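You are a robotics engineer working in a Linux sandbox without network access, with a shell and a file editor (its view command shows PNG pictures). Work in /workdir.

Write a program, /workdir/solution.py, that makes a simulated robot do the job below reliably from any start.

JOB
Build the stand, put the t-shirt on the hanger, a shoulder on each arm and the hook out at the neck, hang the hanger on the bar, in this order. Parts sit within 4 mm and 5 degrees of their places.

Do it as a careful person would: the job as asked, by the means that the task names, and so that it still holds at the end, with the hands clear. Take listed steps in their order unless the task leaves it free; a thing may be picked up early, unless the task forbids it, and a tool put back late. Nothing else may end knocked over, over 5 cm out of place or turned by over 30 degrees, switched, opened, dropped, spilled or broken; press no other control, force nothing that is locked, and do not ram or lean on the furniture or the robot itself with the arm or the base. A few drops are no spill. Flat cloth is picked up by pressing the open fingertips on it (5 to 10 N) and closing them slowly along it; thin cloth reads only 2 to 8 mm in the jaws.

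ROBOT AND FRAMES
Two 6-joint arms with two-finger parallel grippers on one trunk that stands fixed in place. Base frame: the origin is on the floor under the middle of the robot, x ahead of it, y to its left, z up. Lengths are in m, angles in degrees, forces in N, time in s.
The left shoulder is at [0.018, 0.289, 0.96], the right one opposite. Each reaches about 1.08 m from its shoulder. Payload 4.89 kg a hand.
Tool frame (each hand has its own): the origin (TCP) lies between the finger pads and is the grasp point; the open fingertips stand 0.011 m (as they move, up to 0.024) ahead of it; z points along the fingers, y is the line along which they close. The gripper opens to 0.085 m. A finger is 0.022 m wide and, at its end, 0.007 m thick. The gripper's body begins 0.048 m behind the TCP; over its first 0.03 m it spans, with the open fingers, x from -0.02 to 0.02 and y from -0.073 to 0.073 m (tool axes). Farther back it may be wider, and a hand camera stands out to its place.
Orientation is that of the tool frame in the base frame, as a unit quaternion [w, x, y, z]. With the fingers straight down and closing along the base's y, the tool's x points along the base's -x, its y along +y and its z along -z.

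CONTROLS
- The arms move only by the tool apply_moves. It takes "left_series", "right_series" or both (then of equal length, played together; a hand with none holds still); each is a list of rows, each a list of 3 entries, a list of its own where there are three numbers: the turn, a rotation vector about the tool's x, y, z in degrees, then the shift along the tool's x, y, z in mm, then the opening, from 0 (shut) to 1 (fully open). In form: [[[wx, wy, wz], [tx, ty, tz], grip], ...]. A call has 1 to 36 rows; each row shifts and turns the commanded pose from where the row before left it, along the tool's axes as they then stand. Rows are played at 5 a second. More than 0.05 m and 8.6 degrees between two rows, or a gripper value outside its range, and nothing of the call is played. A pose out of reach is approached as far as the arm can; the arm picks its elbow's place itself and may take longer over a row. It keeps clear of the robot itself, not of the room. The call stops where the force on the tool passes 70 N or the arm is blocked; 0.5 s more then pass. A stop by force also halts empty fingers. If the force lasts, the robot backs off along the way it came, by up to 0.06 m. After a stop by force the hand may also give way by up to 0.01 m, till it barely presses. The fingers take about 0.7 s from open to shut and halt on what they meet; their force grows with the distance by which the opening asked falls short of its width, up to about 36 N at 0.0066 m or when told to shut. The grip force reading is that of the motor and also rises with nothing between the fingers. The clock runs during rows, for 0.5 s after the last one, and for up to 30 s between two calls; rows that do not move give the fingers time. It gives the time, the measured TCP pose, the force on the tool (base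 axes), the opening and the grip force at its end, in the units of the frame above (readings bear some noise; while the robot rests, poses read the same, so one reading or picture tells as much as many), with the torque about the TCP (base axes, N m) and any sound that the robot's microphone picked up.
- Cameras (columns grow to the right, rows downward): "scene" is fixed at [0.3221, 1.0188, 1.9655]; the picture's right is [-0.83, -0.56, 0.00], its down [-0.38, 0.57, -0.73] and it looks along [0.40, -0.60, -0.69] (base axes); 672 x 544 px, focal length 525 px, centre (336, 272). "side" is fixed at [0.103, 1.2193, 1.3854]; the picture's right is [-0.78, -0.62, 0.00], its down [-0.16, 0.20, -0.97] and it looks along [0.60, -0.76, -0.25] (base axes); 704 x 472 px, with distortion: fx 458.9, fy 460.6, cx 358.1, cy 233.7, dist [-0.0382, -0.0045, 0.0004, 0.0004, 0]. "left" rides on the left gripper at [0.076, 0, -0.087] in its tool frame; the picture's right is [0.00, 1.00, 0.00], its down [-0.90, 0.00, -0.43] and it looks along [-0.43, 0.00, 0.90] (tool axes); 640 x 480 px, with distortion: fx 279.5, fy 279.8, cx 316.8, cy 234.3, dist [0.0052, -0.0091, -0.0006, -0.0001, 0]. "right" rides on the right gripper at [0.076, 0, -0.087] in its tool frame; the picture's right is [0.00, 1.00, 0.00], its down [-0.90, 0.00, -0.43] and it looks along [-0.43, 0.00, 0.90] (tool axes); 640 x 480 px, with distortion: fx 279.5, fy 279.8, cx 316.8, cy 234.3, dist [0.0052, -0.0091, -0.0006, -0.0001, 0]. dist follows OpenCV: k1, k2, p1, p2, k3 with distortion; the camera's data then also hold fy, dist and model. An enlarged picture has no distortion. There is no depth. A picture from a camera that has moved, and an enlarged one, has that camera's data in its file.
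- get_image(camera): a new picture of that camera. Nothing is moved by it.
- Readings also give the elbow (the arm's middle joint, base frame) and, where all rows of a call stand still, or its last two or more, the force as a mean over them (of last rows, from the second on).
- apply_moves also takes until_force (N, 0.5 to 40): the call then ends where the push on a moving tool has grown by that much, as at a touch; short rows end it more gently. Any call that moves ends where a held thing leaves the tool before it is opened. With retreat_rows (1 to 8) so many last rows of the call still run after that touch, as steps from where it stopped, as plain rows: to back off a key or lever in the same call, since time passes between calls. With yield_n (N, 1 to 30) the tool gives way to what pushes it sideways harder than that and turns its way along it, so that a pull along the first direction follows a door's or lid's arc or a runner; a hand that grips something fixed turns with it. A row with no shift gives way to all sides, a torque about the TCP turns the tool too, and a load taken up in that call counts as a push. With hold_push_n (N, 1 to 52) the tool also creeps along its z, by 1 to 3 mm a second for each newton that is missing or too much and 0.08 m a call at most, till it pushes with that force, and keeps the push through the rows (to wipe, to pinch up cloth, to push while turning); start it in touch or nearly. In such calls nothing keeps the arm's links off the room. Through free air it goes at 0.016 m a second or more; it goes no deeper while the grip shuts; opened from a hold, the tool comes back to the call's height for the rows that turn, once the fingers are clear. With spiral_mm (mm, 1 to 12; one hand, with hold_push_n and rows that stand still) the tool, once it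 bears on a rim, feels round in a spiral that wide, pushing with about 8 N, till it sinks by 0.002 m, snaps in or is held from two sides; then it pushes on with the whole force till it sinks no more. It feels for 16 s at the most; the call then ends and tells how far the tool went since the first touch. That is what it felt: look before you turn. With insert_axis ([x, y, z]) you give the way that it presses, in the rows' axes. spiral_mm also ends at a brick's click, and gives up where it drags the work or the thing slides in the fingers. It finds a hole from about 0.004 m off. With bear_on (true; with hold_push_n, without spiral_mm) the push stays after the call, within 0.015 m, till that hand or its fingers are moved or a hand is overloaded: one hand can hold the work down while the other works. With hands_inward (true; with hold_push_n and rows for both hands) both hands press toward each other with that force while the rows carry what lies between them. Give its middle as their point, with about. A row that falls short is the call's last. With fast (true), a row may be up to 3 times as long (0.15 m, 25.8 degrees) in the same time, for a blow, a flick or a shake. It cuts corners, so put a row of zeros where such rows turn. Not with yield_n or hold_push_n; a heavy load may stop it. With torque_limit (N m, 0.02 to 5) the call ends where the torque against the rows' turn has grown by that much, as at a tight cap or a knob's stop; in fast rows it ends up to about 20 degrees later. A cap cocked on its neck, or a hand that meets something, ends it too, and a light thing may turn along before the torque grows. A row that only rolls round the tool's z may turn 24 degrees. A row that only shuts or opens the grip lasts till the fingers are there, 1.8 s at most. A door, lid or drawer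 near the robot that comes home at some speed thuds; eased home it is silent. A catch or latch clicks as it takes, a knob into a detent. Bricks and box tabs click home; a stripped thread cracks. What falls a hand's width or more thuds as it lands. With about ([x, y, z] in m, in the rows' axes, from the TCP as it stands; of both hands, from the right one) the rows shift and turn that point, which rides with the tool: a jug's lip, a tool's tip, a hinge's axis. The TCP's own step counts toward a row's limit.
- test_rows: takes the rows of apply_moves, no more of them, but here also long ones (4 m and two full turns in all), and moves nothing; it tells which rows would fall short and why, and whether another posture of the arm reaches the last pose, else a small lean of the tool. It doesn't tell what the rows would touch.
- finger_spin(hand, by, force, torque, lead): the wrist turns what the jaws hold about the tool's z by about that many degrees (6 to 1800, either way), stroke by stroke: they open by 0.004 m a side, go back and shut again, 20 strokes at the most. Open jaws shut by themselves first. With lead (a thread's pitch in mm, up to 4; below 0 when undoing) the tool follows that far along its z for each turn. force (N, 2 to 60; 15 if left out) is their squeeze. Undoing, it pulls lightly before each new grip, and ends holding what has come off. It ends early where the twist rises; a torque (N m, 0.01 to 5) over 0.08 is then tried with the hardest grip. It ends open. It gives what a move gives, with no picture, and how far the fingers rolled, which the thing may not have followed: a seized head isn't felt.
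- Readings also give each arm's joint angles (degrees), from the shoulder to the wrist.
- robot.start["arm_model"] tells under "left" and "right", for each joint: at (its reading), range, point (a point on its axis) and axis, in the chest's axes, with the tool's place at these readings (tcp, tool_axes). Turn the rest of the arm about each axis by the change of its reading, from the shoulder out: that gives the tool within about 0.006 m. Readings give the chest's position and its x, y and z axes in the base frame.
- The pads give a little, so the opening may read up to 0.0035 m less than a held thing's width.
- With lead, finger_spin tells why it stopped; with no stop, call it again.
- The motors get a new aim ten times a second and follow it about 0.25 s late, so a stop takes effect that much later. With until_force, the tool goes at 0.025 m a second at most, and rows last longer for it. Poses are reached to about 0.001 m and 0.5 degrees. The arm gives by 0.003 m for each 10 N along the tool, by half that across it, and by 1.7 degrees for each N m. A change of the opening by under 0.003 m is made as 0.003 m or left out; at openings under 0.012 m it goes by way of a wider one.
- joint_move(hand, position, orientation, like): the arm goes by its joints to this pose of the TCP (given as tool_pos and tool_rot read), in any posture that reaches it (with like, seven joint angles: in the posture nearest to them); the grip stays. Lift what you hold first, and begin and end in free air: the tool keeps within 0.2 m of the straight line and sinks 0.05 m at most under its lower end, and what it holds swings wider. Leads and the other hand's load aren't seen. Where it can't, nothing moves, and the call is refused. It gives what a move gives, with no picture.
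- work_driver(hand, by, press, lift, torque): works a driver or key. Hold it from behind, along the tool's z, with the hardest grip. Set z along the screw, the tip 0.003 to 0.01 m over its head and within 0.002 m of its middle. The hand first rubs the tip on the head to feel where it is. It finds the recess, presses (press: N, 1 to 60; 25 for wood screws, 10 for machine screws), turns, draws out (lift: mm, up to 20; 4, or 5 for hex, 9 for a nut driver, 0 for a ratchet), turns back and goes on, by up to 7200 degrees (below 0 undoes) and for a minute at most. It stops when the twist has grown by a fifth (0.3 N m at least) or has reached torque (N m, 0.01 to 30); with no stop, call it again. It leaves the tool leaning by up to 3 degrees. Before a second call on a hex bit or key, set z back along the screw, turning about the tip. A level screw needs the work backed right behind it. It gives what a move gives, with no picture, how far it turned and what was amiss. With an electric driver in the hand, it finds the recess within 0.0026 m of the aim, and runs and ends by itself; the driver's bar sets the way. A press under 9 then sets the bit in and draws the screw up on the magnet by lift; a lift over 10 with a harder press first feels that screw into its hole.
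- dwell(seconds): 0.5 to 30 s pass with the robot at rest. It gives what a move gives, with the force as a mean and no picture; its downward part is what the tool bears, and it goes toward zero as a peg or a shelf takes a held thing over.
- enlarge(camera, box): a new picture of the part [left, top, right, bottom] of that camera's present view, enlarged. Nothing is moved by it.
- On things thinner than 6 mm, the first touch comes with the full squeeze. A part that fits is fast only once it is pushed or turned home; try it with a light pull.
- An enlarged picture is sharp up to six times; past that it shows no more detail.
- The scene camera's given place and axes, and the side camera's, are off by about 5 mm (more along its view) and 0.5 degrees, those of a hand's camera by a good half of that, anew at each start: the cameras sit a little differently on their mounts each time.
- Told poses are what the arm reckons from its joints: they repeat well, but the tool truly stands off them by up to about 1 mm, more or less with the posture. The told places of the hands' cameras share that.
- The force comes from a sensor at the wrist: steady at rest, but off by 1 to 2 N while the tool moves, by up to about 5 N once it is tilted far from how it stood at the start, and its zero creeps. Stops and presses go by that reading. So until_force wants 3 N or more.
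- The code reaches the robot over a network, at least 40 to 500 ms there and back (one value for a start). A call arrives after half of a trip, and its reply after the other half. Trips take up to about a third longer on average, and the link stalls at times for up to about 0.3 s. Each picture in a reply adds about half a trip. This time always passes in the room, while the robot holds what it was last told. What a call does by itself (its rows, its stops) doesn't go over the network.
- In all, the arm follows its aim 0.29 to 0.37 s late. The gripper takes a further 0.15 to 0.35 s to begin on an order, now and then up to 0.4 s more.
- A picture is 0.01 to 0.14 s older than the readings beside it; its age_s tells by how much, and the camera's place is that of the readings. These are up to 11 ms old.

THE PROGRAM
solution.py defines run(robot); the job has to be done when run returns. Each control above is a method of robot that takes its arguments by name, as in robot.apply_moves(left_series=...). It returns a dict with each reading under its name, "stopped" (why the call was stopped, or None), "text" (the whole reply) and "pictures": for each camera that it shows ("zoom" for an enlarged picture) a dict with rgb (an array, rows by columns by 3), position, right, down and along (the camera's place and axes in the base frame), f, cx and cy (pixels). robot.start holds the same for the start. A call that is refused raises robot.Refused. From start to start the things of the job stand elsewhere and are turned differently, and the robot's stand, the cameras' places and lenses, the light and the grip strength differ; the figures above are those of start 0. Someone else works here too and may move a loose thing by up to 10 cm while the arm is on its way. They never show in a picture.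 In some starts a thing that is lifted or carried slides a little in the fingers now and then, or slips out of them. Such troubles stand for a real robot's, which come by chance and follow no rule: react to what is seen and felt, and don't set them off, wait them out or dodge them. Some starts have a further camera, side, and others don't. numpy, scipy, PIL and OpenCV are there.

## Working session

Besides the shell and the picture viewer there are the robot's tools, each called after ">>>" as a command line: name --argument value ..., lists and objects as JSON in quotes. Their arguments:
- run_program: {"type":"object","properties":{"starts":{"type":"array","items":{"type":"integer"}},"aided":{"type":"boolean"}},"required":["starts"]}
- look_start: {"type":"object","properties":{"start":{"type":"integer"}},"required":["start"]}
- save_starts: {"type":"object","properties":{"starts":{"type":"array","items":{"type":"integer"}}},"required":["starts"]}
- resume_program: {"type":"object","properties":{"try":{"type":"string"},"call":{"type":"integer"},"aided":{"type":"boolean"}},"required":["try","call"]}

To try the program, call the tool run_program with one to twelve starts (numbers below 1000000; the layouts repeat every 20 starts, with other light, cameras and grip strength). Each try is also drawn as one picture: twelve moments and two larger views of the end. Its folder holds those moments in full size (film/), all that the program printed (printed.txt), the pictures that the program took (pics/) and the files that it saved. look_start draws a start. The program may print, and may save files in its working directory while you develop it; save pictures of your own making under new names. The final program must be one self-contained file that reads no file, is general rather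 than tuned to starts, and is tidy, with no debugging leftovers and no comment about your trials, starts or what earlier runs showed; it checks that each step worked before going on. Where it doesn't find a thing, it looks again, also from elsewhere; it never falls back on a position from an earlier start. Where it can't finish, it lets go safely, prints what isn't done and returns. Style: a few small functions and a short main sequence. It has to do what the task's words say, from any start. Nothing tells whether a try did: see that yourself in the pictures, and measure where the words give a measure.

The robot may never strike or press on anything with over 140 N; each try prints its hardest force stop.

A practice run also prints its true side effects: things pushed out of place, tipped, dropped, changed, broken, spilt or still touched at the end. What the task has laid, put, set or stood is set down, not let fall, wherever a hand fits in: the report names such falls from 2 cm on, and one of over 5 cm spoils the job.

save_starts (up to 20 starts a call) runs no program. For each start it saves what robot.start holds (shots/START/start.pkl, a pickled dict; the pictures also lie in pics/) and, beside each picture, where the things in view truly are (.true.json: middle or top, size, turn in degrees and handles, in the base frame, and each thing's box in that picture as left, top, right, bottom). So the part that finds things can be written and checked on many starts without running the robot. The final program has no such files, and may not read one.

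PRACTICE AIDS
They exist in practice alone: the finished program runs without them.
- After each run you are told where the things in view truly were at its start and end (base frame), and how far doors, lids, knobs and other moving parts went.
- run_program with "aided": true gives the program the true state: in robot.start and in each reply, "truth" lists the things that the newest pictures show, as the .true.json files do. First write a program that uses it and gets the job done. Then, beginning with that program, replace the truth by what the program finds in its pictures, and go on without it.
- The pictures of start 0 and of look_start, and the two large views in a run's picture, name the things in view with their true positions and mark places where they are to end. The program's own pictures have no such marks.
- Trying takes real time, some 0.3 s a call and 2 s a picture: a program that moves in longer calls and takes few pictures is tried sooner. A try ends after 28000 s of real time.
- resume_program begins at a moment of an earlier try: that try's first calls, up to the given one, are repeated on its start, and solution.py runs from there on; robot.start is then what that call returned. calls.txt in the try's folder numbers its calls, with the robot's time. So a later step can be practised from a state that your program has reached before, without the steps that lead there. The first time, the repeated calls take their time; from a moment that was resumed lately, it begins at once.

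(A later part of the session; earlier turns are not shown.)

```bash
cd /workdir && ls src exp dev && wc -l src/*.py && cat build.sh && cat src/a_core.py src/b_kin.py src/c_cam.py
```

```text
dev:
bench.py
clear.py
ed.py
fake.py
fits.py
g.sh
hfit.py
j_shirt_S2.py
j_shirt_planS.py
kin.py
lib.py
m.png
m2.png
mont.py
necks.py
patch.py
place.py
relocate.py
replay.py
scenes0.png
scenes1.png
short.py
show.py
src_018
src_022
src_024
src_025
src_025b
src_026
src_028
src_029
t1.py
upright.py
vf.py

exp:
as0.py
as1.py
as2.py
common.py
dev.py
look1.py
r1.py
sh1.py
sh10.py
sh11.py
sh12.py
sh13.py
sh14.py
sh15.py
sh16.py
sh17.py
sh18.py
sh2.py
sh3.py
sh4.py
sh5.py
sh6.py
sh7.py
sh8.py
sh9.py
t1.py

src:
a_core.py
b_kin.py
c_cam.py
d_plan.py
e_parts.py
f_see.py
g_find.py
h_hold.py
i_stand.py
j_shirt.py
k_hanger.py
  193 src/a_core.py
   65 src/b_kin.py
   77 src/c_cam.py
  135 src/d_plan.py
   76 src/e_parts.py
  216 src/f_see.py
  160 src/g_find.py
  167 src/h_hold.py
  363 src/i_stand.py
  155 src/j_shirt.py
  290 src/k_hanger.py
 1897 total
#!/bin/bash
# usage: build.sh exp.py  -> solution.py = src/*.py + exp
cd /workdir; cat src/[a-y]_*.py > solution.py; echo >> solution.py; echo >> solution.py; cat "$@" >> solution.py; python3 -m py_compile solution.py
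from contextlib import contextmanager, suppress
from itertools import chain as iter_chain, product

import numpy as np
import cv2
from scipy import ndimage
from scipy.spatial.distance import cdist
from scipy.spatial.transform import Rotation

HANDS = ('left', 'right')
OTHER = {'left': 'right', 'right': 'left'}
SIDE = {'left': 1, 'right': -1}
X, Y, Z = np.eye(3)
SPAN = 0.085


class Failed(Exception):
    """A step did not work."""


def unit(v):
    return np.asarray(v, float) / np.linalg.norm(v)


def turn(axis, degrees):
    return Rotation.from_rotvec(unit(axis) * np.radians(degrees)).as_matrix()


def frame(p, R=np.eye(3)):
    T = np.eye(4)
    T[:3, :3], T[:3, 3] = R, p
    return T


def aim(p, along, camera_side):
    """Tool pose at p with the fingers along `along` and the camera toward `camera_side`."""
    z = unit(along)
    y = unit(np.cross(z, camera_side))
    return frame(p, np.column_stack([np.cross(y, z), y, z]))


def tool(p, yaw=0.0, lean=0.0, roll=0.0):
    """Tool pose: fingers down, leaned by `lean` toward the heading `yaw`, rolled about themselves."""
    return frame(p, turn(Z, yaw) @ turn(Y, 180 - lean) @ turn(Z, roll))


def shifted(T, d):
    return frame(T[:3, 3] + d, T[:3, :3])


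def heading(degrees):
    return np.array([np.cos(np.radians(degrees)), np.sin(np.radians(degrees)), 0.0])


def yaw_of(v):
    return float(np.degrees(np.arctan2(v[1], v[0])))


def wrap(degrees, period=360):
    return (degrees + period / 2) % period - period / 2


def angle_between(A, B):
    return float(np.degrees(Rotation.from_matrix(A[:3, :3].T @ B[:3, :3]).magnitude()))


def blend(A, B, s):
    w = Rotation.from_matrix(A[:3, :3].T @ B[:3, :3]).as_rotvec()
    return frame(A[:3, 3] + s * (B[:3, 3] - A[:3, 3]), A[:3, :3] @ Rotation.from_rotvec(w * s).as_matrix())


def steps_between(A, B, step, swing):
    return max(1, int(np.ceil(max(np.linalg.norm(B[:3, 3] - A[:3, 3]) / step, angle_between(A, B) / swing))))


def choose(options, rate, trouble):
    """The first option that rates well, else the best one that is possible at all."""
    best, top = None, 0
    for option in options:
        score = rate(option)
        if score >= 0.7:
            return option
        if score > top:
            best, top = option, score
    if not top:
        raise Failed(trouble)
    return best


def retry(rig, step, times):
    for attempt in range(times - 1):
        try:
            return step(rig, attempt)
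        except Failed as trouble:
            print(f'{trouble}; trying again')
    return step(rig, times - 1)


def rows_of(start, poses, grip):
    rows = []
    for k, T in enumerate(poses):
        D = np.linalg.inv(start) @ T
        rows.append([np.degrees(Rotation.from_matrix(D[:3, :3]).as_rotvec()).tolist(), (D[:3, 3] * 1000).tolist(),
                     float(grip[k] if np.ndim(grip) else grip)])
        start = T
    return rows


class Rig:
    """The robot, its last readings and what it knows of the things round it."""

    def __init__(self, robot):
        self.robot = robot
        self.now = dict(robot.start)
        self.fixed = {}
        self.loose = []
        self.held = dict.fromkeys(HANDS)
        self.sockets = {}
        self.sleeve = None
        self.random = np.random.default_rng(0)
        self.mounts = {h: np.zeros(3) for h in HANDS}
        self.grip = dict.fromkeys(HANDS, 1.0)

    def call(self, name, **args):
        try:
            reply = getattr(self.robot, name)(**args)
        except self.robot.Refused as refusal:
            raise Failed(f'the robot refused {name}: {refusal}') from None
        self.now.update(reply)
        return reply

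    def pose(self, hand):
        w, x, y, z = self.now[hand + '_tool_rot']
        return frame(self.now[hand + '_tool_pos'], Rotation.from_quat([x, y, z, w]).as_matrix())

    def gap(self, hand):
        return self.now[hand + '_finger_gap']

    def force(self, hand):
        return np.array(self.now[hand + '_force'])

    def torque(self, hand):
        return np.array(self.now[hand + '_torque'])

    def joints(self, hand):
        return np.delete(np.array(self.now[hand + '_joint angles']), 2)

    def play(self, paths, grips=None, **options):
        """Plays equally long lists of poses; returns why it was stopped, or None."""
        self.grip.update(grips or {})
        rows = {h: rows_of(self.pose(h), path, self.grip[h]) for h, path in paths.items()}
        for h in paths:
            self.grip[h] = rows[h][-1][2]
        count = len(next(iter(rows.values())))
        for k in range(0, count, 36):
            reply = self.call('apply_moves', **{h + '_series': r[k:k + 36] for h, r in rows.items()}, **options)
            if reply['stopped']:
                return reply['stopped']
        return None

    def move(self, step=0.04, swing=8.0, rest=0, grips=None, options=None, **goals):
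        """Straight moves through one pose or a list of poses for each hand named."""
        goals = {h: (g if isinstance(g, list) else [g]) for h, g in goals.items()}
        at = {h: self.pose(h) for h in goals}
        paths = {h: [] for h in goals}
        for k in range(len(next(iter(goals.values())))):
            n = max(steps_between(at[h], goals[h][k], step, swing) for h in goals)
            for h in goals:
                paths[h] += [blend(at[h], goals[h][k], (i + 1) / n) for i in range(n)]
                at[h] = goals[h][k]
        for h in goals:
            paths[h] += [at[h]] * rest
        return self.play(paths, grips, **(options or {}))

    def go(self, hand, goal, **args):
        return self.move(**{hand: goal}, **args)

    def jaws(self, hand, opening, rows=3):
        self.play({hand: [self.pose(hand)] * rows}, {hand: opening})
        return self.gap(hand)

    def picture(self, camera, box=None):
        """A picture, with the camera's place corrected and a mask of what the robot doesn't hide."""
        if box is None:
            pic = self.call('get_image', camera=camera)['pictures'][camera]
        else:
            pic = self.call('enlarge', camera=camera, box=[int(v) for v in box])['pictures']['zoom']
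        pic = {key: np.array(value) if isinstance(value, list) else value for key, value in pic.items()}
        balls = [arm_balls(h, self.joints(h), self.gap(h), NOTHING) for h in HANDS if h != camera]
        if camera in HANDS:
            pic['position'] = pic['position'] + self.pose(camera)[:3, :3] @ self.mounts[camera]
            balls.append(carried(self.pose(camera), np.vstack([HAND_BALLS[[2, 5, 6, 7]], finger_balls(self.gap(camera))])))
        return dict(pic, clear=clear_of(pic, np.vstack(balls)))


# ---------------------------------------------------------------- the arms

SHOULDER = np.array([0.06, 0.42, 0.96])
UPPER, FORE, OFFSET, WRIST, HAND_LENGTH = 0.425, 0.392, 0.134, 0.1, 0.242
TOOL_AT_ZERO = np.array([[-1.0, 0, 0], [0, 0, -1], [0, -1, 0]])
LIMITS = np.array([[-170, 170], [-95, 112], [2, 164], [-66, 273], [-170, 170], [-175, 175]], float)
MIRROR = np.diag([1.0, -1, 1, 1])


def rot(k, degrees):
    c, s = np.cos(np.radians(degrees)), np.sin(np.radians(degrees))
    i, j = (k + 1) % 3, (k + 2) % 3
    R = np.eye(3)
    R[i, i], R[i, j], R[j, i], R[j, j] = c, -s, s, c
    return R


def links(hand, q):
    """Tool pose and the corner points of the arm for six joint angles."""
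    R1 = rot(2, -q[0])
    R2 = R1 @ rot(1, q[1])
    R3 = R2 @ rot(1, q[2])
    R4 = R3 @ rot(1, -q[3])
    R = R4 @ rot(0, q[4]) @ rot(1, q[5]) @ TOOL_AT_ZERO
    out = R1[:, 1]
    elbow = SHOULDER + UPPER * R2[:, 2]
    fore = elbow + FORE * R3[:, 2]
    knee = fore - OFFSET * out
    wrist = knee + WRIST * R4[:, 0]
    T = frame(wrist + HAND_LENGTH * R[:, 2], R)
    points = np.array([SHOULDER - 0.138 * out, elbow - 0.138 * out, elbow - 0.007 * out, fore - 0.007 * out, knee, wrist])
    return (T, points) if hand == 'left' else (MIRROR @ T @ MIRROR, points * [1, -1, 1])


def joints_for(hand, T, flip=1):
    """Joint angles that reach T with the elbow up, or None; `flip` picks the wrist's side."""
    T = T if hand == 'left' else MIRROR @ T @ MIRROR
    w = T[:3, 3] - HAND_LENGTH * T[:3, 2] - SHOULDER
    radius = np.hypot(w[0], w[1])
    if radius < OFFSET + 0.01:
        return None
    swing = np.degrees(np.arctan2(w[1], w[0]) + np.arcsin(OFFSET / radius))
    R1 = rot(2, -swing)
    w, R = R1 @ w, R1 @ T[:3, :3] @ TOOL_AT_ZERO.T
    q5 = flip * np.degrees(np.arccos(np.clip(R[1, 1], -1, 1)))
    pitch = np.arctan2(flip * R[0, 1], flip * R[2, 1])
    q6 = np.degrees(np.arctan2(flip * R[1, 0], -flip * R[1, 2]))
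    x, z = w[0] - WRIST * np.cos(pitch), w[2] + WRIST * np.sin(pitch)
    c = (x * x + z * z - UPPER ** 2 - FORE ** 2) / (2 * UPPER * FORE)
    if abs(c) > 1:
        return None
    q3 = np.arccos(c)
    q2 = np.arctan2(x, z) - np.arctan2(FORE * np.sin(q3), UPPER + FORE * np.cos(q3))
    q4 = wrap(np.degrees(q2 + q3 - pitch) - 103.5) + 103.5
    return np.array([-swing, np.degrees(q2), np.degrees(q3), q4, q5, q6])


def slack(q):
    """How far, in degrees, a posture is from the joints' ends, the stretched elbow and lined-up axes."""
    if q is None:
        return -100.0
    ahead = np.sin(np.radians([q[1], q[1] + q[2], 90 + q[1] + q[2] - q[3]])) @ [UPPER, FORE, WRIST]
    return float(min(*(q - LIMITS[:, 0]), *(LIMITS[:, 1] - q), q[2] - 12, abs(q[4]) - 15, 165 - abs(q[4]), 400 * (ahead - 0.08)))


# ---------------------------------------------------------------- cameras

LENS = np.array([0.076, 0.0, -0.087])


def axes_of(pic):
    return np.array([pic['right'], pic['down'], pic['along']], float)


def lens_of(pic):
    K = np.array([[pic['f'], 0, pic['cx']], [0, pic.get('fy', pic['f']), pic['cy']], [0, 0, 1.0]])
    return K, np.array(pic.get('dist', np.zeros(5)), float)


def project(pic, points):
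    """Pixel coordinates (pixel centres at whole numbers) of points in the base frame."""
    c = (np.asarray(points, float) - pic['position']) @ axes_of(pic).T
    K, (k1, k2, p1, p2, k3) = lens_of(pic)
    depth = np.maximum(c[..., 2], 1e-4)
    x, y = c[..., 0] / depth, c[..., 1] / depth
    r2 = np.minimum(x * x + y * y, 3.0)
    gain = 1 + r2 * (k1 + r2 * (k2 + r2 * k3))
    u = x * gain + 2 * p1 * x * y + p2 * (r2 + 2 * x * x)
    v = y * gain + p1 * (r2 + 2 * y * y) + 2 * p2 * x * y
    return np.stack([K[0, 0] * u + K[0, 2], K[1, 1] * v + K[1, 2]], -1) - 0.5


def rays(pic, pixels):
    pixels = np.asarray(pixels, float)
    flat = cv2.undistortPoints(pixels.reshape(-1, 1, 2) + 0.5, *lens_of(pic)).reshape(-1, 2)
    d = np.column_stack([flat, np.ones(len(flat))]) @ axes_of(pic)
    return (d / np.linalg.norm(d, axis=1, keepdims=True)).reshape(pixels.shape[:-1] + (3,))


def on_level(pic, pixels, z):
    d = rays(pic, pixels)
    return pic['position'] + d * ((z - pic['position'][2]) / d[..., 2:])


def camera_at(rig, hand, T):
    R = T[:3, :3]
    return dict(rig.robot.start['pictures'][hand], position=T[:3, 3] + R @ LENS, right=R @ Y,
                down=R @ [-0.903, 0, -0.43], along=R @ [-0.43, 0, 0.903])


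def in_view(pic, point):
    """Whether a hand camera shows a point, and not behind the gripper's body."""
    u, v = project(pic, point)
    return bool(25 < u < 615 and 25 < v < 350)


def zoom_on(rig, camera, point, size):
    """Enlarged picture of a field `size` metres wide round a point."""
    pic = camera_at(rig, camera, rig.pose(camera)) if camera in HANDS else rig.robot.start['pictures'][camera]
    full = np.array(pic['rgb'].shape[1::-1])
    half = full / 2 * np.clip(size * pic['f'] / np.linalg.norm(point - pic['position']) / full[0], 1 / 6, 1)
    middle = np.clip(project(pic, point), half, full - half)
    return rig.picture(camera, np.round(np.r_[middle - half, middle + half]))


def sighting(target, distance, yaw, lean, roll=0, off=5):
    """Tool pose whose camera sees a target along a heading and lean, `off` degrees aside of the fingers' line."""
    R = tool(target, yaw, lean, roll)[:3, :3]
    return frame(target - distance * R[:, 2] - R @ turn(Y, off) @ LENS, R @ turn(Y, off))


def clear_of(pic, balls):
    """1 where none of the balls covers the picture."""
    mask = np.ones(pic['rgb'].shape[:2], np.float32)
    for ball in balls:
        towards = ball[:3] - pic['position']
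        if towards @ pic['along'] > ball[3]:
            rim = project(pic, ball[:3] + (ball[3] + 0.003) * spokes(towards, 12))
            cv2.fillConvexPoly(mask, np.clip(rim, -9999, 9999).astype(np.int32), 0)
    return mask
```

```bash
cd /workdir && cat src/d_plan.py src/e_parts.py src/f_see.py
```

```text
# ---------------------------------------------------------------- keeping clear

TABLE = 0.72
ARM_BALLS = ((0, 1, 7, 0.06), (1, 2, 2, 0.065), (2, 3, 8, 0.045), (3, 4, 3, 0.078), (4, 5, 3, 0.055))
HAND_BALLS = np.array([[0, 0, -0.19, 0.045], [0, 0, -0.145, 0.045], [0, 0, -0.105, 0.04], [0.081, 0, -0.098, 0.033],
                       [0.05, 0, -0.125, 0.03], [0, 0, -0.068, 0.022], [0, 0.036, -0.07, 0.024], [0, -0.036, -0.07, 0.024],
                       [0, 0.058, -0.068, 0.016], [0, -0.058, -0.068, 0.016], [-0.034, 0, -0.098, 0.027]])
TRUNK = np.array([[0, y, z, 0.17] for y in (-0.2, 0, 0.2) for z in (0.75, 0.9)])
NOTHING = np.zeros((0, 4))


def chain(a, b, radius, count=None):
    """Balls (x, y, z, radius) along a line."""
    count = count or int(np.linalg.norm(np.subtract(b, a)) / 0.015) + 2
    return np.column_stack([np.linspace(a, b, count), np.full(count, radius)])


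def carried(T, balls):
    return np.column_stack([balls[:, :3] @ T[:3, :3].T + T[:3, 3], balls[:, 3]])


def finger_balls(gap):
    return np.array([[0, s * (gap / 2 + y), z, r] for s in (1, -1)
                     for y, z, r in ((0.003, 0.008, 0.011), (0.005, -0.012, 0.012), (0.015, -0.038, 0.016))])


def arm_balls(hand, q, gap, load):
    T, p = links(hand, q)
    own = carried(T, np.vstack([HAND_BALLS, finger_balls(gap), load]))
    return np.vstack([chain(p[a], p[b], r, n) for a, b, n, r in ARM_BALLS] + [own])


def distances(balls, others):
    """For each ball, the free distance to the nearest of the others."""
    if not len(others):
        return np.ones(len(balls))
    return (cdist(balls[:, :3], others[:, :3]) - others[:, 3]).min(1) - balls[:, 3]


def load_of(rig, hand):
    return rig.held[hand].balls() if rig.held[hand] else NOTHING


def outward(hand, point):
    """The heading from a shoulder to a point."""
    return yaw_of(point - SHOULDER * [1, SIDE[hand], 1])


class Room:
    """What one arm has to keep clear of: the table, the things on it and the other arm."""

    def __init__(self, rig, hand, gap=None, load=None, beside=None, without=()):
        other = OTHER[hand]
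        self.hand = hand
        self.gap = rig.gap(hand) if gap is None else gap
        self.load = load_of(rig, hand) if load is None else load
        self.things = np.vstack([NOTHING] + [balls for name, balls in rig.fixed.items() if name not in without]
                                + [part.balls() for part in rig.loose if part not in without])
        self.arm = arm_balls(other, rig.joints(other), rig.gap(other), load_of(rig, other)) if beside is None else beside

    def clearances(self, q):
        balls = arm_balls(self.hand, q, self.gap, self.load)
        return np.array([balls[:, 2] - balls[:, 3] - TABLE, distances(balls, self.things), distances(balls, self.arm),
                         np.r_[np.ones(12), distances(balls[12:], TRUNK)]])

    def ease(self, *poses):
        """1 where all poses are reached with room to spare, below 0 where one is not reached or collides."""
        worst = 1.0
        for T in poses:
            q = joints_for(self.hand, T)
            worst = min(worst, slack(q) / 15)
            if worst < 0:
                break
            worst = min(worst, (self.clearances(q).min(1) / [0.003, 0.005, 0.008, 0.03]).min())
        return worst


def route(room, start, goal):
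    """Joint angles along a free way between two postures."""
    need = np.minimum(np.array([[0.11], [0.035], [0.05], [0.04]]), np.minimum(room.clearances(start), room.clearances(goal)))
    need -= np.clip(need / 4, 0.002, 0.01)
    least = min(slack(start), slack(goal), 1) - 1

    def between(a, b):
        return np.linspace(a, b, int(np.abs(b - a).max() / 1.5) + 2)[1:]

    def free(a, b):
        way = between(a, b)
        return all(slack(q) > least and (room.clearances(q) > need).all() for q in np.vstack([way[::-6], way]))

    random = np.random.default_rng(0)
    low, high = LIMITS[:, 0] + 5, LIMITS[:, 1] - 5
    low[2], low[4], high[4] = 15, 25, 155
    trees = [[start]], [[goal]]
    for attempt in range(1500):
        mine, theirs = trees[attempt % 2], trees[1 - attempt % 2]
        branch = mine[random.integers(len(mine)) if attempt > 200 else 0]
        if attempt:
            via = branch[-1] + random.uniform(0, 0.7) * (theirs[0][0] - branch[-1])
            via = np.clip(via + random.normal(size=6) * min(4 + attempt / 6, 25), low, high)
            if not free(branch[-1], via):
                continue
            branch = branch + [via]
            mine.append(branch)
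        for meeting in sorted(theirs, key=lambda b: np.abs(b[-1] - branch[-1]).sum())[:2]:
            if free(branch[-1], meeting[-1]):
                corners = (branch + meeting[::-1])[::-1 if attempt % 2 else 1]
                return np.vstack([between(a, b) for a, b in zip(corners, corners[1:])])
    raise Failed(f'the {room.hand} arm has no free way')


def travel(rig, hand, goal, opening=None, rest=0):
    """Brings a hand to a pose by a way that keeps clear of everything known."""
    end = joints_for(hand, goal)
    room = Room(rig, hand, gap=None if opening is None else max(rig.gap(hand), opening * SPAN))
    if slack(end) < -8 or room.clearances(end)[:3].min() < -0.03:
        raise Failed(f'the {hand} hand cannot reach {goal[:3, 3].round(2)}')
    poses = [links(hand, q)[0] for q in route(room, joints_for(hand, rig.pose(hand)), end)]
    path = [rig.pose(hand)]
    for T, following in zip(poses, poses[1:]):
        if steps_between(path[-1], following, 0.049, 8.5) > 1:
            path.append(T)
    stop = rig.go(hand, path[1:] + [goal], step=0.049, swing=8.5, rest=rest, grips=None if opening is None else {hand: opening})
    if stop or np.linalg.norm(rig.pose(hand)[:3, 3] - goal[:3, 3]) > 0.01:
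        raise Failed(f'the {hand} hand did not get there: {stop}')


def park(rig, hand):
    home = tool([0.5, 0.5 * SIDE[hand], 1.12], 0, 20)
    if rig.held[hand] and rig.held[hand].kind == 'bar':
        home = frame([0.62, 0.45 * SIDE[hand], 1.3], rig.pose(hand)[:3, :3])
    if np.linalg.norm(rig.pose(hand)[:3, 3] - home[:3, 3]) > 0.02:
        travel(rig, hand, home)


# ---------------------------------------------------------------- the parts

def rod(a, b, radius):
    """A cylinder; plain numbers stand for heights on the part's own axis."""
    return (a * Z if np.isscalar(a) else np.array(a, float)), (b * Z if np.isscalar(b) else np.array(b, float)), radius


def lying(radius, tilt=90):
    return frame([0, 0, radius], turn(Y, tilt))


# The hanger's wire as (x, z) from the middle of its stem; the hook opens toward x.
HANGER_ARM = [(0, -0.011), (0.048, -0.037), (0.17, -0.087), (0.18, -0.094), (0.183, -0.104), (0.179, -0.115), (0.168, -0.1215)]
HANGER_HOOK = [(0, -0.011), (0, 0.01), (-0.022, 0.042), (-0.0235, 0.054), (-0.018, 0.067), (-0.007, 0.074), (0.005, 0.074),
               (0.016, 0.068), (0.022, 0.056), (0.022, 0.046)]
HANGER_LINES = [[(x, -0.1215) for x in (-0.168, -0.056, 0.056, 0.168)], HANGER_ARM, [(-x, z) for x, z in HANGER_ARM], HANGER_HOOK]

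# A part's own frame has its origin in the face that goes on first and z up, as it sits in the stand.
SOLIDS = {
    'tube': [rod(0, 0.335, 0.008)],
    'joiner': [rod(0, 0.076, 0.0125)],
    'hook': [rod(0, 0.014, 0.0135), rod([0.013, 0, 0.004], [0.047, 0, 0.004], 0.0038),
             rod([0.047, 0, 0.004], [0.06, 0, 0.02], 0.0038)],
    'head': [rod(0, 0.043, 0.0125), rod(0.043, 0.072, 0.004)],
    'bar': [rod([-0.186, 0, 0.008], [0.186, 0, 0.008], 0.008), rod([-0.2, 0, 0], [-0.2, 0, 0.016], 0.0135),
            rod([0.2, 0, 0], [0.2, 0, 0.016], 0.0135)],
    'knob': [rod(0, 0.015, 0.0104), rod(0.015, 0.024, 0.0119), rod(0.024, 0.028, 0.0095), rod(0.028, 0.0312, 0.0052)],
    'hanger': [rod([a[0], 0, a[1]], [b[0], 0, b[1]], 0.0025) for line in HANGER_LINES for a, b in zip(line, line[1:])],
}
# The edges by which a held part's first end is seen.
ENDS = {
    'tube': [rod(0.045, 0, 0.008)],
    'joiner': [rod(0.035, 0, 0.0125)],
    'hook': [rod(0.014, 0, 0.0135), rod(0, 0.014, 0.0135)],
    'head': [rod(0.042, 0, 0.0125), rod(0.0001, 0, 0.0085)],
    'bar': [rod(0.016, 0, 0.0135), rod(0, 0.016, 0.0135)],
    'knob': [rod(0.008, 0, 0.0104), rod(0.0001, 0, 0.004)],
}
RESTS = {
    'tube': [lying(0.008)],
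    'bar': [np.eye(4)],
    'joiner': [np.eye(4), lying(0.0125)],
    'hook': [frame([0, 0, 0], turn(Y, 2)), frame([0, 0, 0.0135], turn(X, 90)), frame([0, 0, 0.0135], turn(X, -90)),
             frame([0, 0, 0.018], turn(Y, -8) @ turn(X, 180))],
    'head': [np.eye(4), lying(0.0125)],
    'knob': [lying(0.0104, 85), np.eye(4)],
}
COLOUR = {'joiner': 'black', 'hook': 'pink', 'head': 'white', 'knob': 'pink'}


def placed(T, points):
    return np.asarray(points) @ T[:3, :3].T + T[:3, 3]


def spokes(axis, count):
    u = unit(np.cross(axis, X if abs(unit(axis)[0]) < 0.9 else Y))
    angles = np.linspace(0, 2 * np.pi, count, endpoint=False)[:, None]
    return np.cos(angles) * u + np.sin(angles) * np.cross(unit(axis), u)


def middle_of(kind, T):
    a, b, _ = SOLIDS[kind][0]
    return placed(T, (a + b) / 2)


class Part:
    """A part with its pose: in the base frame where it lies, in the tool frame while it is held."""

    def __init__(self, kind, pose, score=1.0):
        self.kind, self.pose, self.score = kind, pose, score
        self.middle = middle_of(kind, pose)

    def balls(self):
        return carried(self.pose, np.vstack([chain(a, b, r) for a, b, r in SOLIDS[self.kind]]))


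# ---------------------------------------------------------------- reading pictures

WOOD = np.array([1.0, 0.637, 0.44], np.float32)
JOINER_TOP = [rod(0.075, 0.076, 0.0125)]  # seen from above, a joiner's wall mirrors the table


def balanced(pic):
    """The picture with the light's colour and strength taken out, judged by the table's wood."""
    rgb = cv2.GaussianBlur(pic['rgb'].astype(np.float32), (0, 0), 0.7)
    some = rgb[::4, ::4].reshape(-1, 3)
    some = some[(some[:, 0] > 1.35 * some[:, 1]) & (some[:, 1] > 1.25 * some[:, 2]) & (some[:, 0] > 40)]
    return rgb * WOOD / (np.median(some, 0) if len(some) > 200 else 130 * WOOD)


def colours(rgb):
    r, g, b = np.moveaxis(rgb, -1, 0)
    grey, purple = (g > 0.86 * r) & (b > 0.86 * g), (g < 0.86 * r) & (b > 0.96 * g)
    cloth = purple & (g < 0.68 * r) & (r < 0.95)
    black = (r < 0.42) & ~cloth | (r < 0.6) & grey
    return {'table': (b < 0.96 * g) & (g < 0.86 * r) & ~black, 'black': black, 'grey': grey & (g > 0.4),
            'white': grey & (g > 0.72), 'pink': purple & ~cloth & (r > 0.7), 'cloth': cloth, 'purple': purple,
            'rack': (g > 0.76 * r) & (g < 0.86 * r) & (b < 0.77 * g) & (r > 0.8)}


def sample(image, pixels):
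    flat = pixels.reshape(-1, 2).astype(np.float32)
    flat = np.resize(flat, (-(-len(flat) // 1000), 1000, 2))
    values = cv2.remap(image, flat[..., 0], flat[..., 1], cv2.INTER_LINEAR)
    return values.reshape((-1,) + image.shape[2:])[:pixels.size // 2].reshape(pixels.shape[:-1] + image.shape[2:])


class TopView:
    """Pictures redrawn as a map of a level plane: for each colour, the share of them that show it."""

    def __init__(self, pics, centre, half, pixel):
        self.pixel, self.eye = pixel, pics[0]['position']
        self.corner = np.array(centre) - [half[0], half[1], 0]
        grid = self.point(np.stack(np.meshgrid(np.arange(2 * half[1] / pixel), np.arange(2 * half[0] / pixel)), -1))
        self.seen, sums = 0, {}
        for pic in pics:
            pixels = project(pic, grid)
            clear = sample(pic['clear'], pixels) > 0.99
            self.seen = self.seen + clear
            for name, mask in colours(sample(balanced(pic), pixels)).items():
                sums[name] = sums.get(name, 0) + (mask & clear)
        self.share = {name: (s / np.maximum(self.seen, 1)).astype(np.float32) for name, s in sums.items()}

    def point(self, pixels):
        return self.corner + self.pixel * (np.asarray(pixels)[..., 1:] * X + np.asarray(pixels)[..., :1] * Y)

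    def pixels(self, points):
        """Where the first picture's camera sees points on the map."""
        rays_ = points - self.eye
        hits = self.eye + rays_ * (self.corner[2] - self.eye[2]) / rays_[..., 2:]
        return (hits - self.corner)[..., 1::-1] / self.pixel

    def figure(self, colour, strokes, yaws):
        """For each place, the best match of a flat figure of strokes (from, to, width) and its yaw."""
        reach = int(max(np.linalg.norm(end) for s in strokes for end in s[:2]) / self.pixel + 0.04 / self.pixel)
        best, best_yaw = np.zeros((2,) + self.seen.shape)
        for yaw in yaws:
            inner, gap, outer = np.zeros((3, 2 * reach + 1, 2 * reach + 1), np.float32)
            for a, b, width in strokes:
                ends = np.round((np.array([a, b]) @ turn(Z, yaw)[1::-1, :2].T / self.pixel + reach) * 16).astype(int).tolist()
                for canvas, more in ((inner, 0), (gap, 0.012), (outer, 0.028)):
                    cv2.line(canvas, *ends, 1, max(1, round((width + more) / self.pixel)), shift=4)
            kernel = inner / inner.sum() - (outer - gap) / (outer - gap).sum()
            score = cv2.filter2D(self.share[colour], -1, kernel, borderType=cv2.BORDER_CONSTANT)
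            best_yaw[score > best] = yaw
            best = np.maximum(best, score)
        return best, best_yaw

    def peak(self, scores, yaws):
        _, top, _, at = cv2.minMaxLoc(scores)
        return top, frame(self.point(at), turn(Z, yaws[at[::-1]]))

    def strip(self, colour, T, length, width):
        """A colour's share on a millimetre grid along the x axis of T."""
        grid = np.stack(np.meshgrid(np.arange(-width / 2, width / 2 + 5e-4, 0.001), np.arange(-length / 2, length / 2 + 5e-4, 0.001), 0), -1)
        return sample(self.share[colour], (placed(T, grid[:, :, 0, [1, 0, 2]]) - self.corner)[..., 1::-1] / self.pixel)


def rods(view):
    """The tubes and the bar that a map at the rack's height shows."""
    scores, yaws = view.figure('grey', [((-0.16, 0), (0.16, 0), 0.008)], range(-90, 90, 2))
    places = view.point(np.stack(np.meshgrid(*map(np.arange, scores.shape[::-1])), -1))
    found = []
    while (peak := view.peak(scores, yaws))[0] > 0.72:
        score, T = peak
        local = np.abs((places - T[:3, 3]) @ T[:3, :3])
        scores[(local[..., 0] < 0.3) & (local[..., 1] < 0.025)] = 0
        strip = view.strip('grey', T, 0.6, 0.028)
        runs, _ = ndimage.label(ndimage.uniform_filter1d(strip.sum(1), 7) > 5)
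        along = np.flatnonzero(runs == np.bincount(runs[200:400]).argmax())
        slope, side = np.polyfit(along - along.mean(), strip[along] @ np.arange(-14, 15) / (strip[along].sum(1) + 1e-3), 1)
        T = T @ frame([along.mean() / 1000 - 0.3, side / 1000, 0], turn(Z, np.degrees(slope)))
        on_rack = view.strip('rack', T, 0.3, 0.05).mean() >= 0.01
        scale = 1 if on_rack else (view.eye[2] - TABLE - 0.008) / (view.eye[2] - T[2, 3])
        T[:3, 3] = view.eye + scale * (T[:3, 3] - view.eye)
        if 315 < scale * len(along) < 360:
            found.append(Part('tube', T @ frame(-0.1675 * X, turn(Y, 90)), score))
        elif 360 <= scale * len(along) < 440:
            found.append(Part('bar', shifted(T, -0.008 * Z), score))
    return found


def matched(view, blob, corner, solids, T):
    """Shifts a part until its outline has the blob's centre; returns their overlap and the pose."""
    rings = [np.vstack([end + r * spokes(b - a, 14) for end in (a, b)]) for a, b, r in solids]
    middle = (solids[0][0] + solids[0][1]) / 2
    centre = np.array(ndimage.center_of_mass(blob))[::-1]
    T = shifted(T, (view.point(centre + corner) - view.point(view.pixels(placed(T, middle)))) * [1, 1, 0])
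    for _ in range(3):
        drawn = np.zeros(blob.shape, np.uint8)
        for ring in rings:
            cv2.fillConvexPoly(drawn, cv2.convexHull(np.round((view.pixels(placed(T, ring)) - corner) * 16).astype(np.int32)), 1, shift=4)
        m = cv2.moments(drawn)
        if not m['m00']:
            return 0.0, T
        off = (centre - [m['m10'] / m['m00'], m['m01'] / m['m00']]) * view.pixel
        T = shifted(T, np.r_[off[::-1], 0] * (view.eye[2] - placed(T, middle)[2]) / (view.eye[2] - view.corner[2]))
    return (blob & (drawn > 0)).sum() / (blob | (drawn > 0)).sum(), T


def small_parts(view):
    """The small parts that a one-picture map shows."""
    found = []
    for colour in sorted(set(COLOUR.values())):
        grain = np.ones((max(2, round(0.002 / view.pixel)) | 1,) * 2, np.uint8)
        mask = cv2.morphologyEx(view.share[colour], cv2.MORPH_CLOSE, grain) > 0
        labels, _ = ndimage.label(mask)
        for k, box in enumerate(ndimage.find_objects(labels), 1):
            box = tuple(slice(max(s.start - int(0.015 / view.pixel), 0), s.stop + int(0.015 / view.pixel)) for s in box)
            blob = ndimage.binary_fill_holes(labels[box] == k)
            rim = ndimage.binary_dilation(blob, iterations=int(0.005 / view.pixel)) & ~blob
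            if not 3e-4 < blob.sum() * view.pixel ** 2 < 4e-3 or view.seen[box][rim].mean() < 0.95 or view.share['table'][box][rim].mean() < 0.4:
                continue

            def attempt(kind, rest, yaw):
                T = frame(view.point([box[1].start, box[0].start]) * [1, 1, 0] + TABLE * Z, turn(Z, yaw)) @ rest
                shapes = [SOLIDS[kind]] + ([JOINER_TOP] if kind == 'joiner' and rest[2, 2] > 0.9 else [])
                return *max((matched(view, blob, [box[1].start, box[0].start], shape, T) for shape in shapes), key=lambda m: m[0]), kind, rest, yaw

            tries = [attempt(kind, rest, yaw) for kind in COLOUR if COLOUR[kind] == colour for rest in RESTS[kind]
                     for yaw in range(0, 360, 20 if kind == 'hook' or rest[2, 2] < 0.9 else 360)]
            tries = sorted(tries, key=lambda t: -t[0])[:4]
            for step in (7, 3, 1):
                tries = [max([t] + [attempt(*t[2:4], t[4] + s) for s in (-step, step)], key=lambda t: t[0]) for t in tries]
            overlap, T, kind = max(tries, key=lambda t: t[0] + 0.03 * (t[3] is RESTS[t[2]][0]))[:3]
            if overlap > 0.62:
                found.append(Part(kind, T, overlap))
    return found


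def outline(eye, T, rims):
    """Points on the edges that cylinders' sides and second ends show to a camera, and the edges' directions there."""
    points, directions = [], []
    for a, b, r in rims:
        a, b = placed(T, [a, b])
        axis, length = unit(b - a), np.linalg.norm(b - a)
        out = spokes(axis, 36)
        shown = ((out @ (eye - b) > 0) & (length > 0.001) | (axis @ (eye - b) > 0)) & (r > 0.003)
        line = np.linspace(a, b, min(int(length / 0.002), 10))
        side = r * unit(np.cross(axis, eye - a))
        points += [b + r * out[shown], line + side, line - side]
        directions += [np.cross(axis, out[shown]), np.tile(axis, (2 * len(line), 1))]
    return np.vstack(points), np.vstack(directions)


def edge_scores(pic, pixels, along, blur):
    """For rows of outline points, the share that lie on an edge of their own direction."""
    image = cv2.GaussianBlur(np.sqrt(pic['rgb'].astype(np.float32) + 4), (0, 0), blur)
    du, dv = (sample(cv2.Sobel(image, -1, *d) * blur / 8, pixels) for d in ((1, 0), (0, 1)))
    across, askew = (np.linalg.norm(du * a[:, None] + dv * b[:, None], axis=-1) for a, b in ((along[:, 1], -along[:, 0]), along.T))
    edge = np.maximum(across - 1.5 * askew, 0)
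    return (edge / (edge + 0.08)).mean(-1)


def lattice(counts, steps):
    return np.stack(np.meshgrid(*(np.arange(-n, n + 1) * s for n, s in zip(counts, steps)), indexing='ij'), -1)


def edge_fit(pic, T, solids, shifts, turns=(), trust=0.01):
    """Moves a model within +-shifts and +-turns (rotation vectors) till it lies on the picture's edges.

    Returns the share of its outline that found an edge, and the pose."""
    ranges = np.array([np.r_[s, 0, 0, 0] for s in shifts] + [np.r_[0, 0, 0, np.radians(t)] for t in turns])
    points, directions = outline(pic['position'], T, solids)
    along = project(pic, points + 0.001 * directions) - project(pic, points)
    along /= np.linalg.norm(along, axis=1, keepdims=True)

    def seen(tries):
        motions = tries.reshape(-1, len(ranges)) @ ranges
        return project(pic, (points - T[:3, 3]) @ Rotation.from_rotvec(-motions[:, 3:]).as_matrix() + T[:3, 3] + motions[:, None, :3])

    def rate(tries):
        away = (tries[..., :len(shifts)] ** 2).sum(-1)
        return edge_scores(pic, seen(tries), along, max(0.6 * step, 1.5)).reshape(away.shape) - trust * away / (away + 0.1)

    moves = seen(np.eye(len(ranges)) / 10) - project(pic, points)
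    spans = 10 * np.abs(moves[..., 0] * along[:, 1] - moves[..., 1] * along[:, 0]).max(1)
    spans = np.clip(spans, 0.1, 600)
    step = next(s for s in np.arange(3, 999, 0.5) if np.prod(2 * (spans // s) + 1) < 9000)
    tries = lattice(spans // step, step / spans)
    scores = rate(tries)
    peaks = scores == ndimage.maximum_filter(scores, 3)
    best = tries[peaks][np.argsort(-scores[peaks])[:8]]
    while step > 0.4:
        step *= 0.7
        tries = best[:, None] + lattice([1] * len(spans), np.minimum(step / spans, 0.5)).reshape(-1, len(spans))
        scores = rate(tries)
        best = tries[np.arange(len(best)), scores.argmax(1)]
    motion = best[scores.max(1).argmax()] @ ranges
    return scores.max(), frame(T[:3, 3] + motion[:3], Rotation.from_rotvec(motion[3:]).as_matrix() @ T[:3, :3])
```

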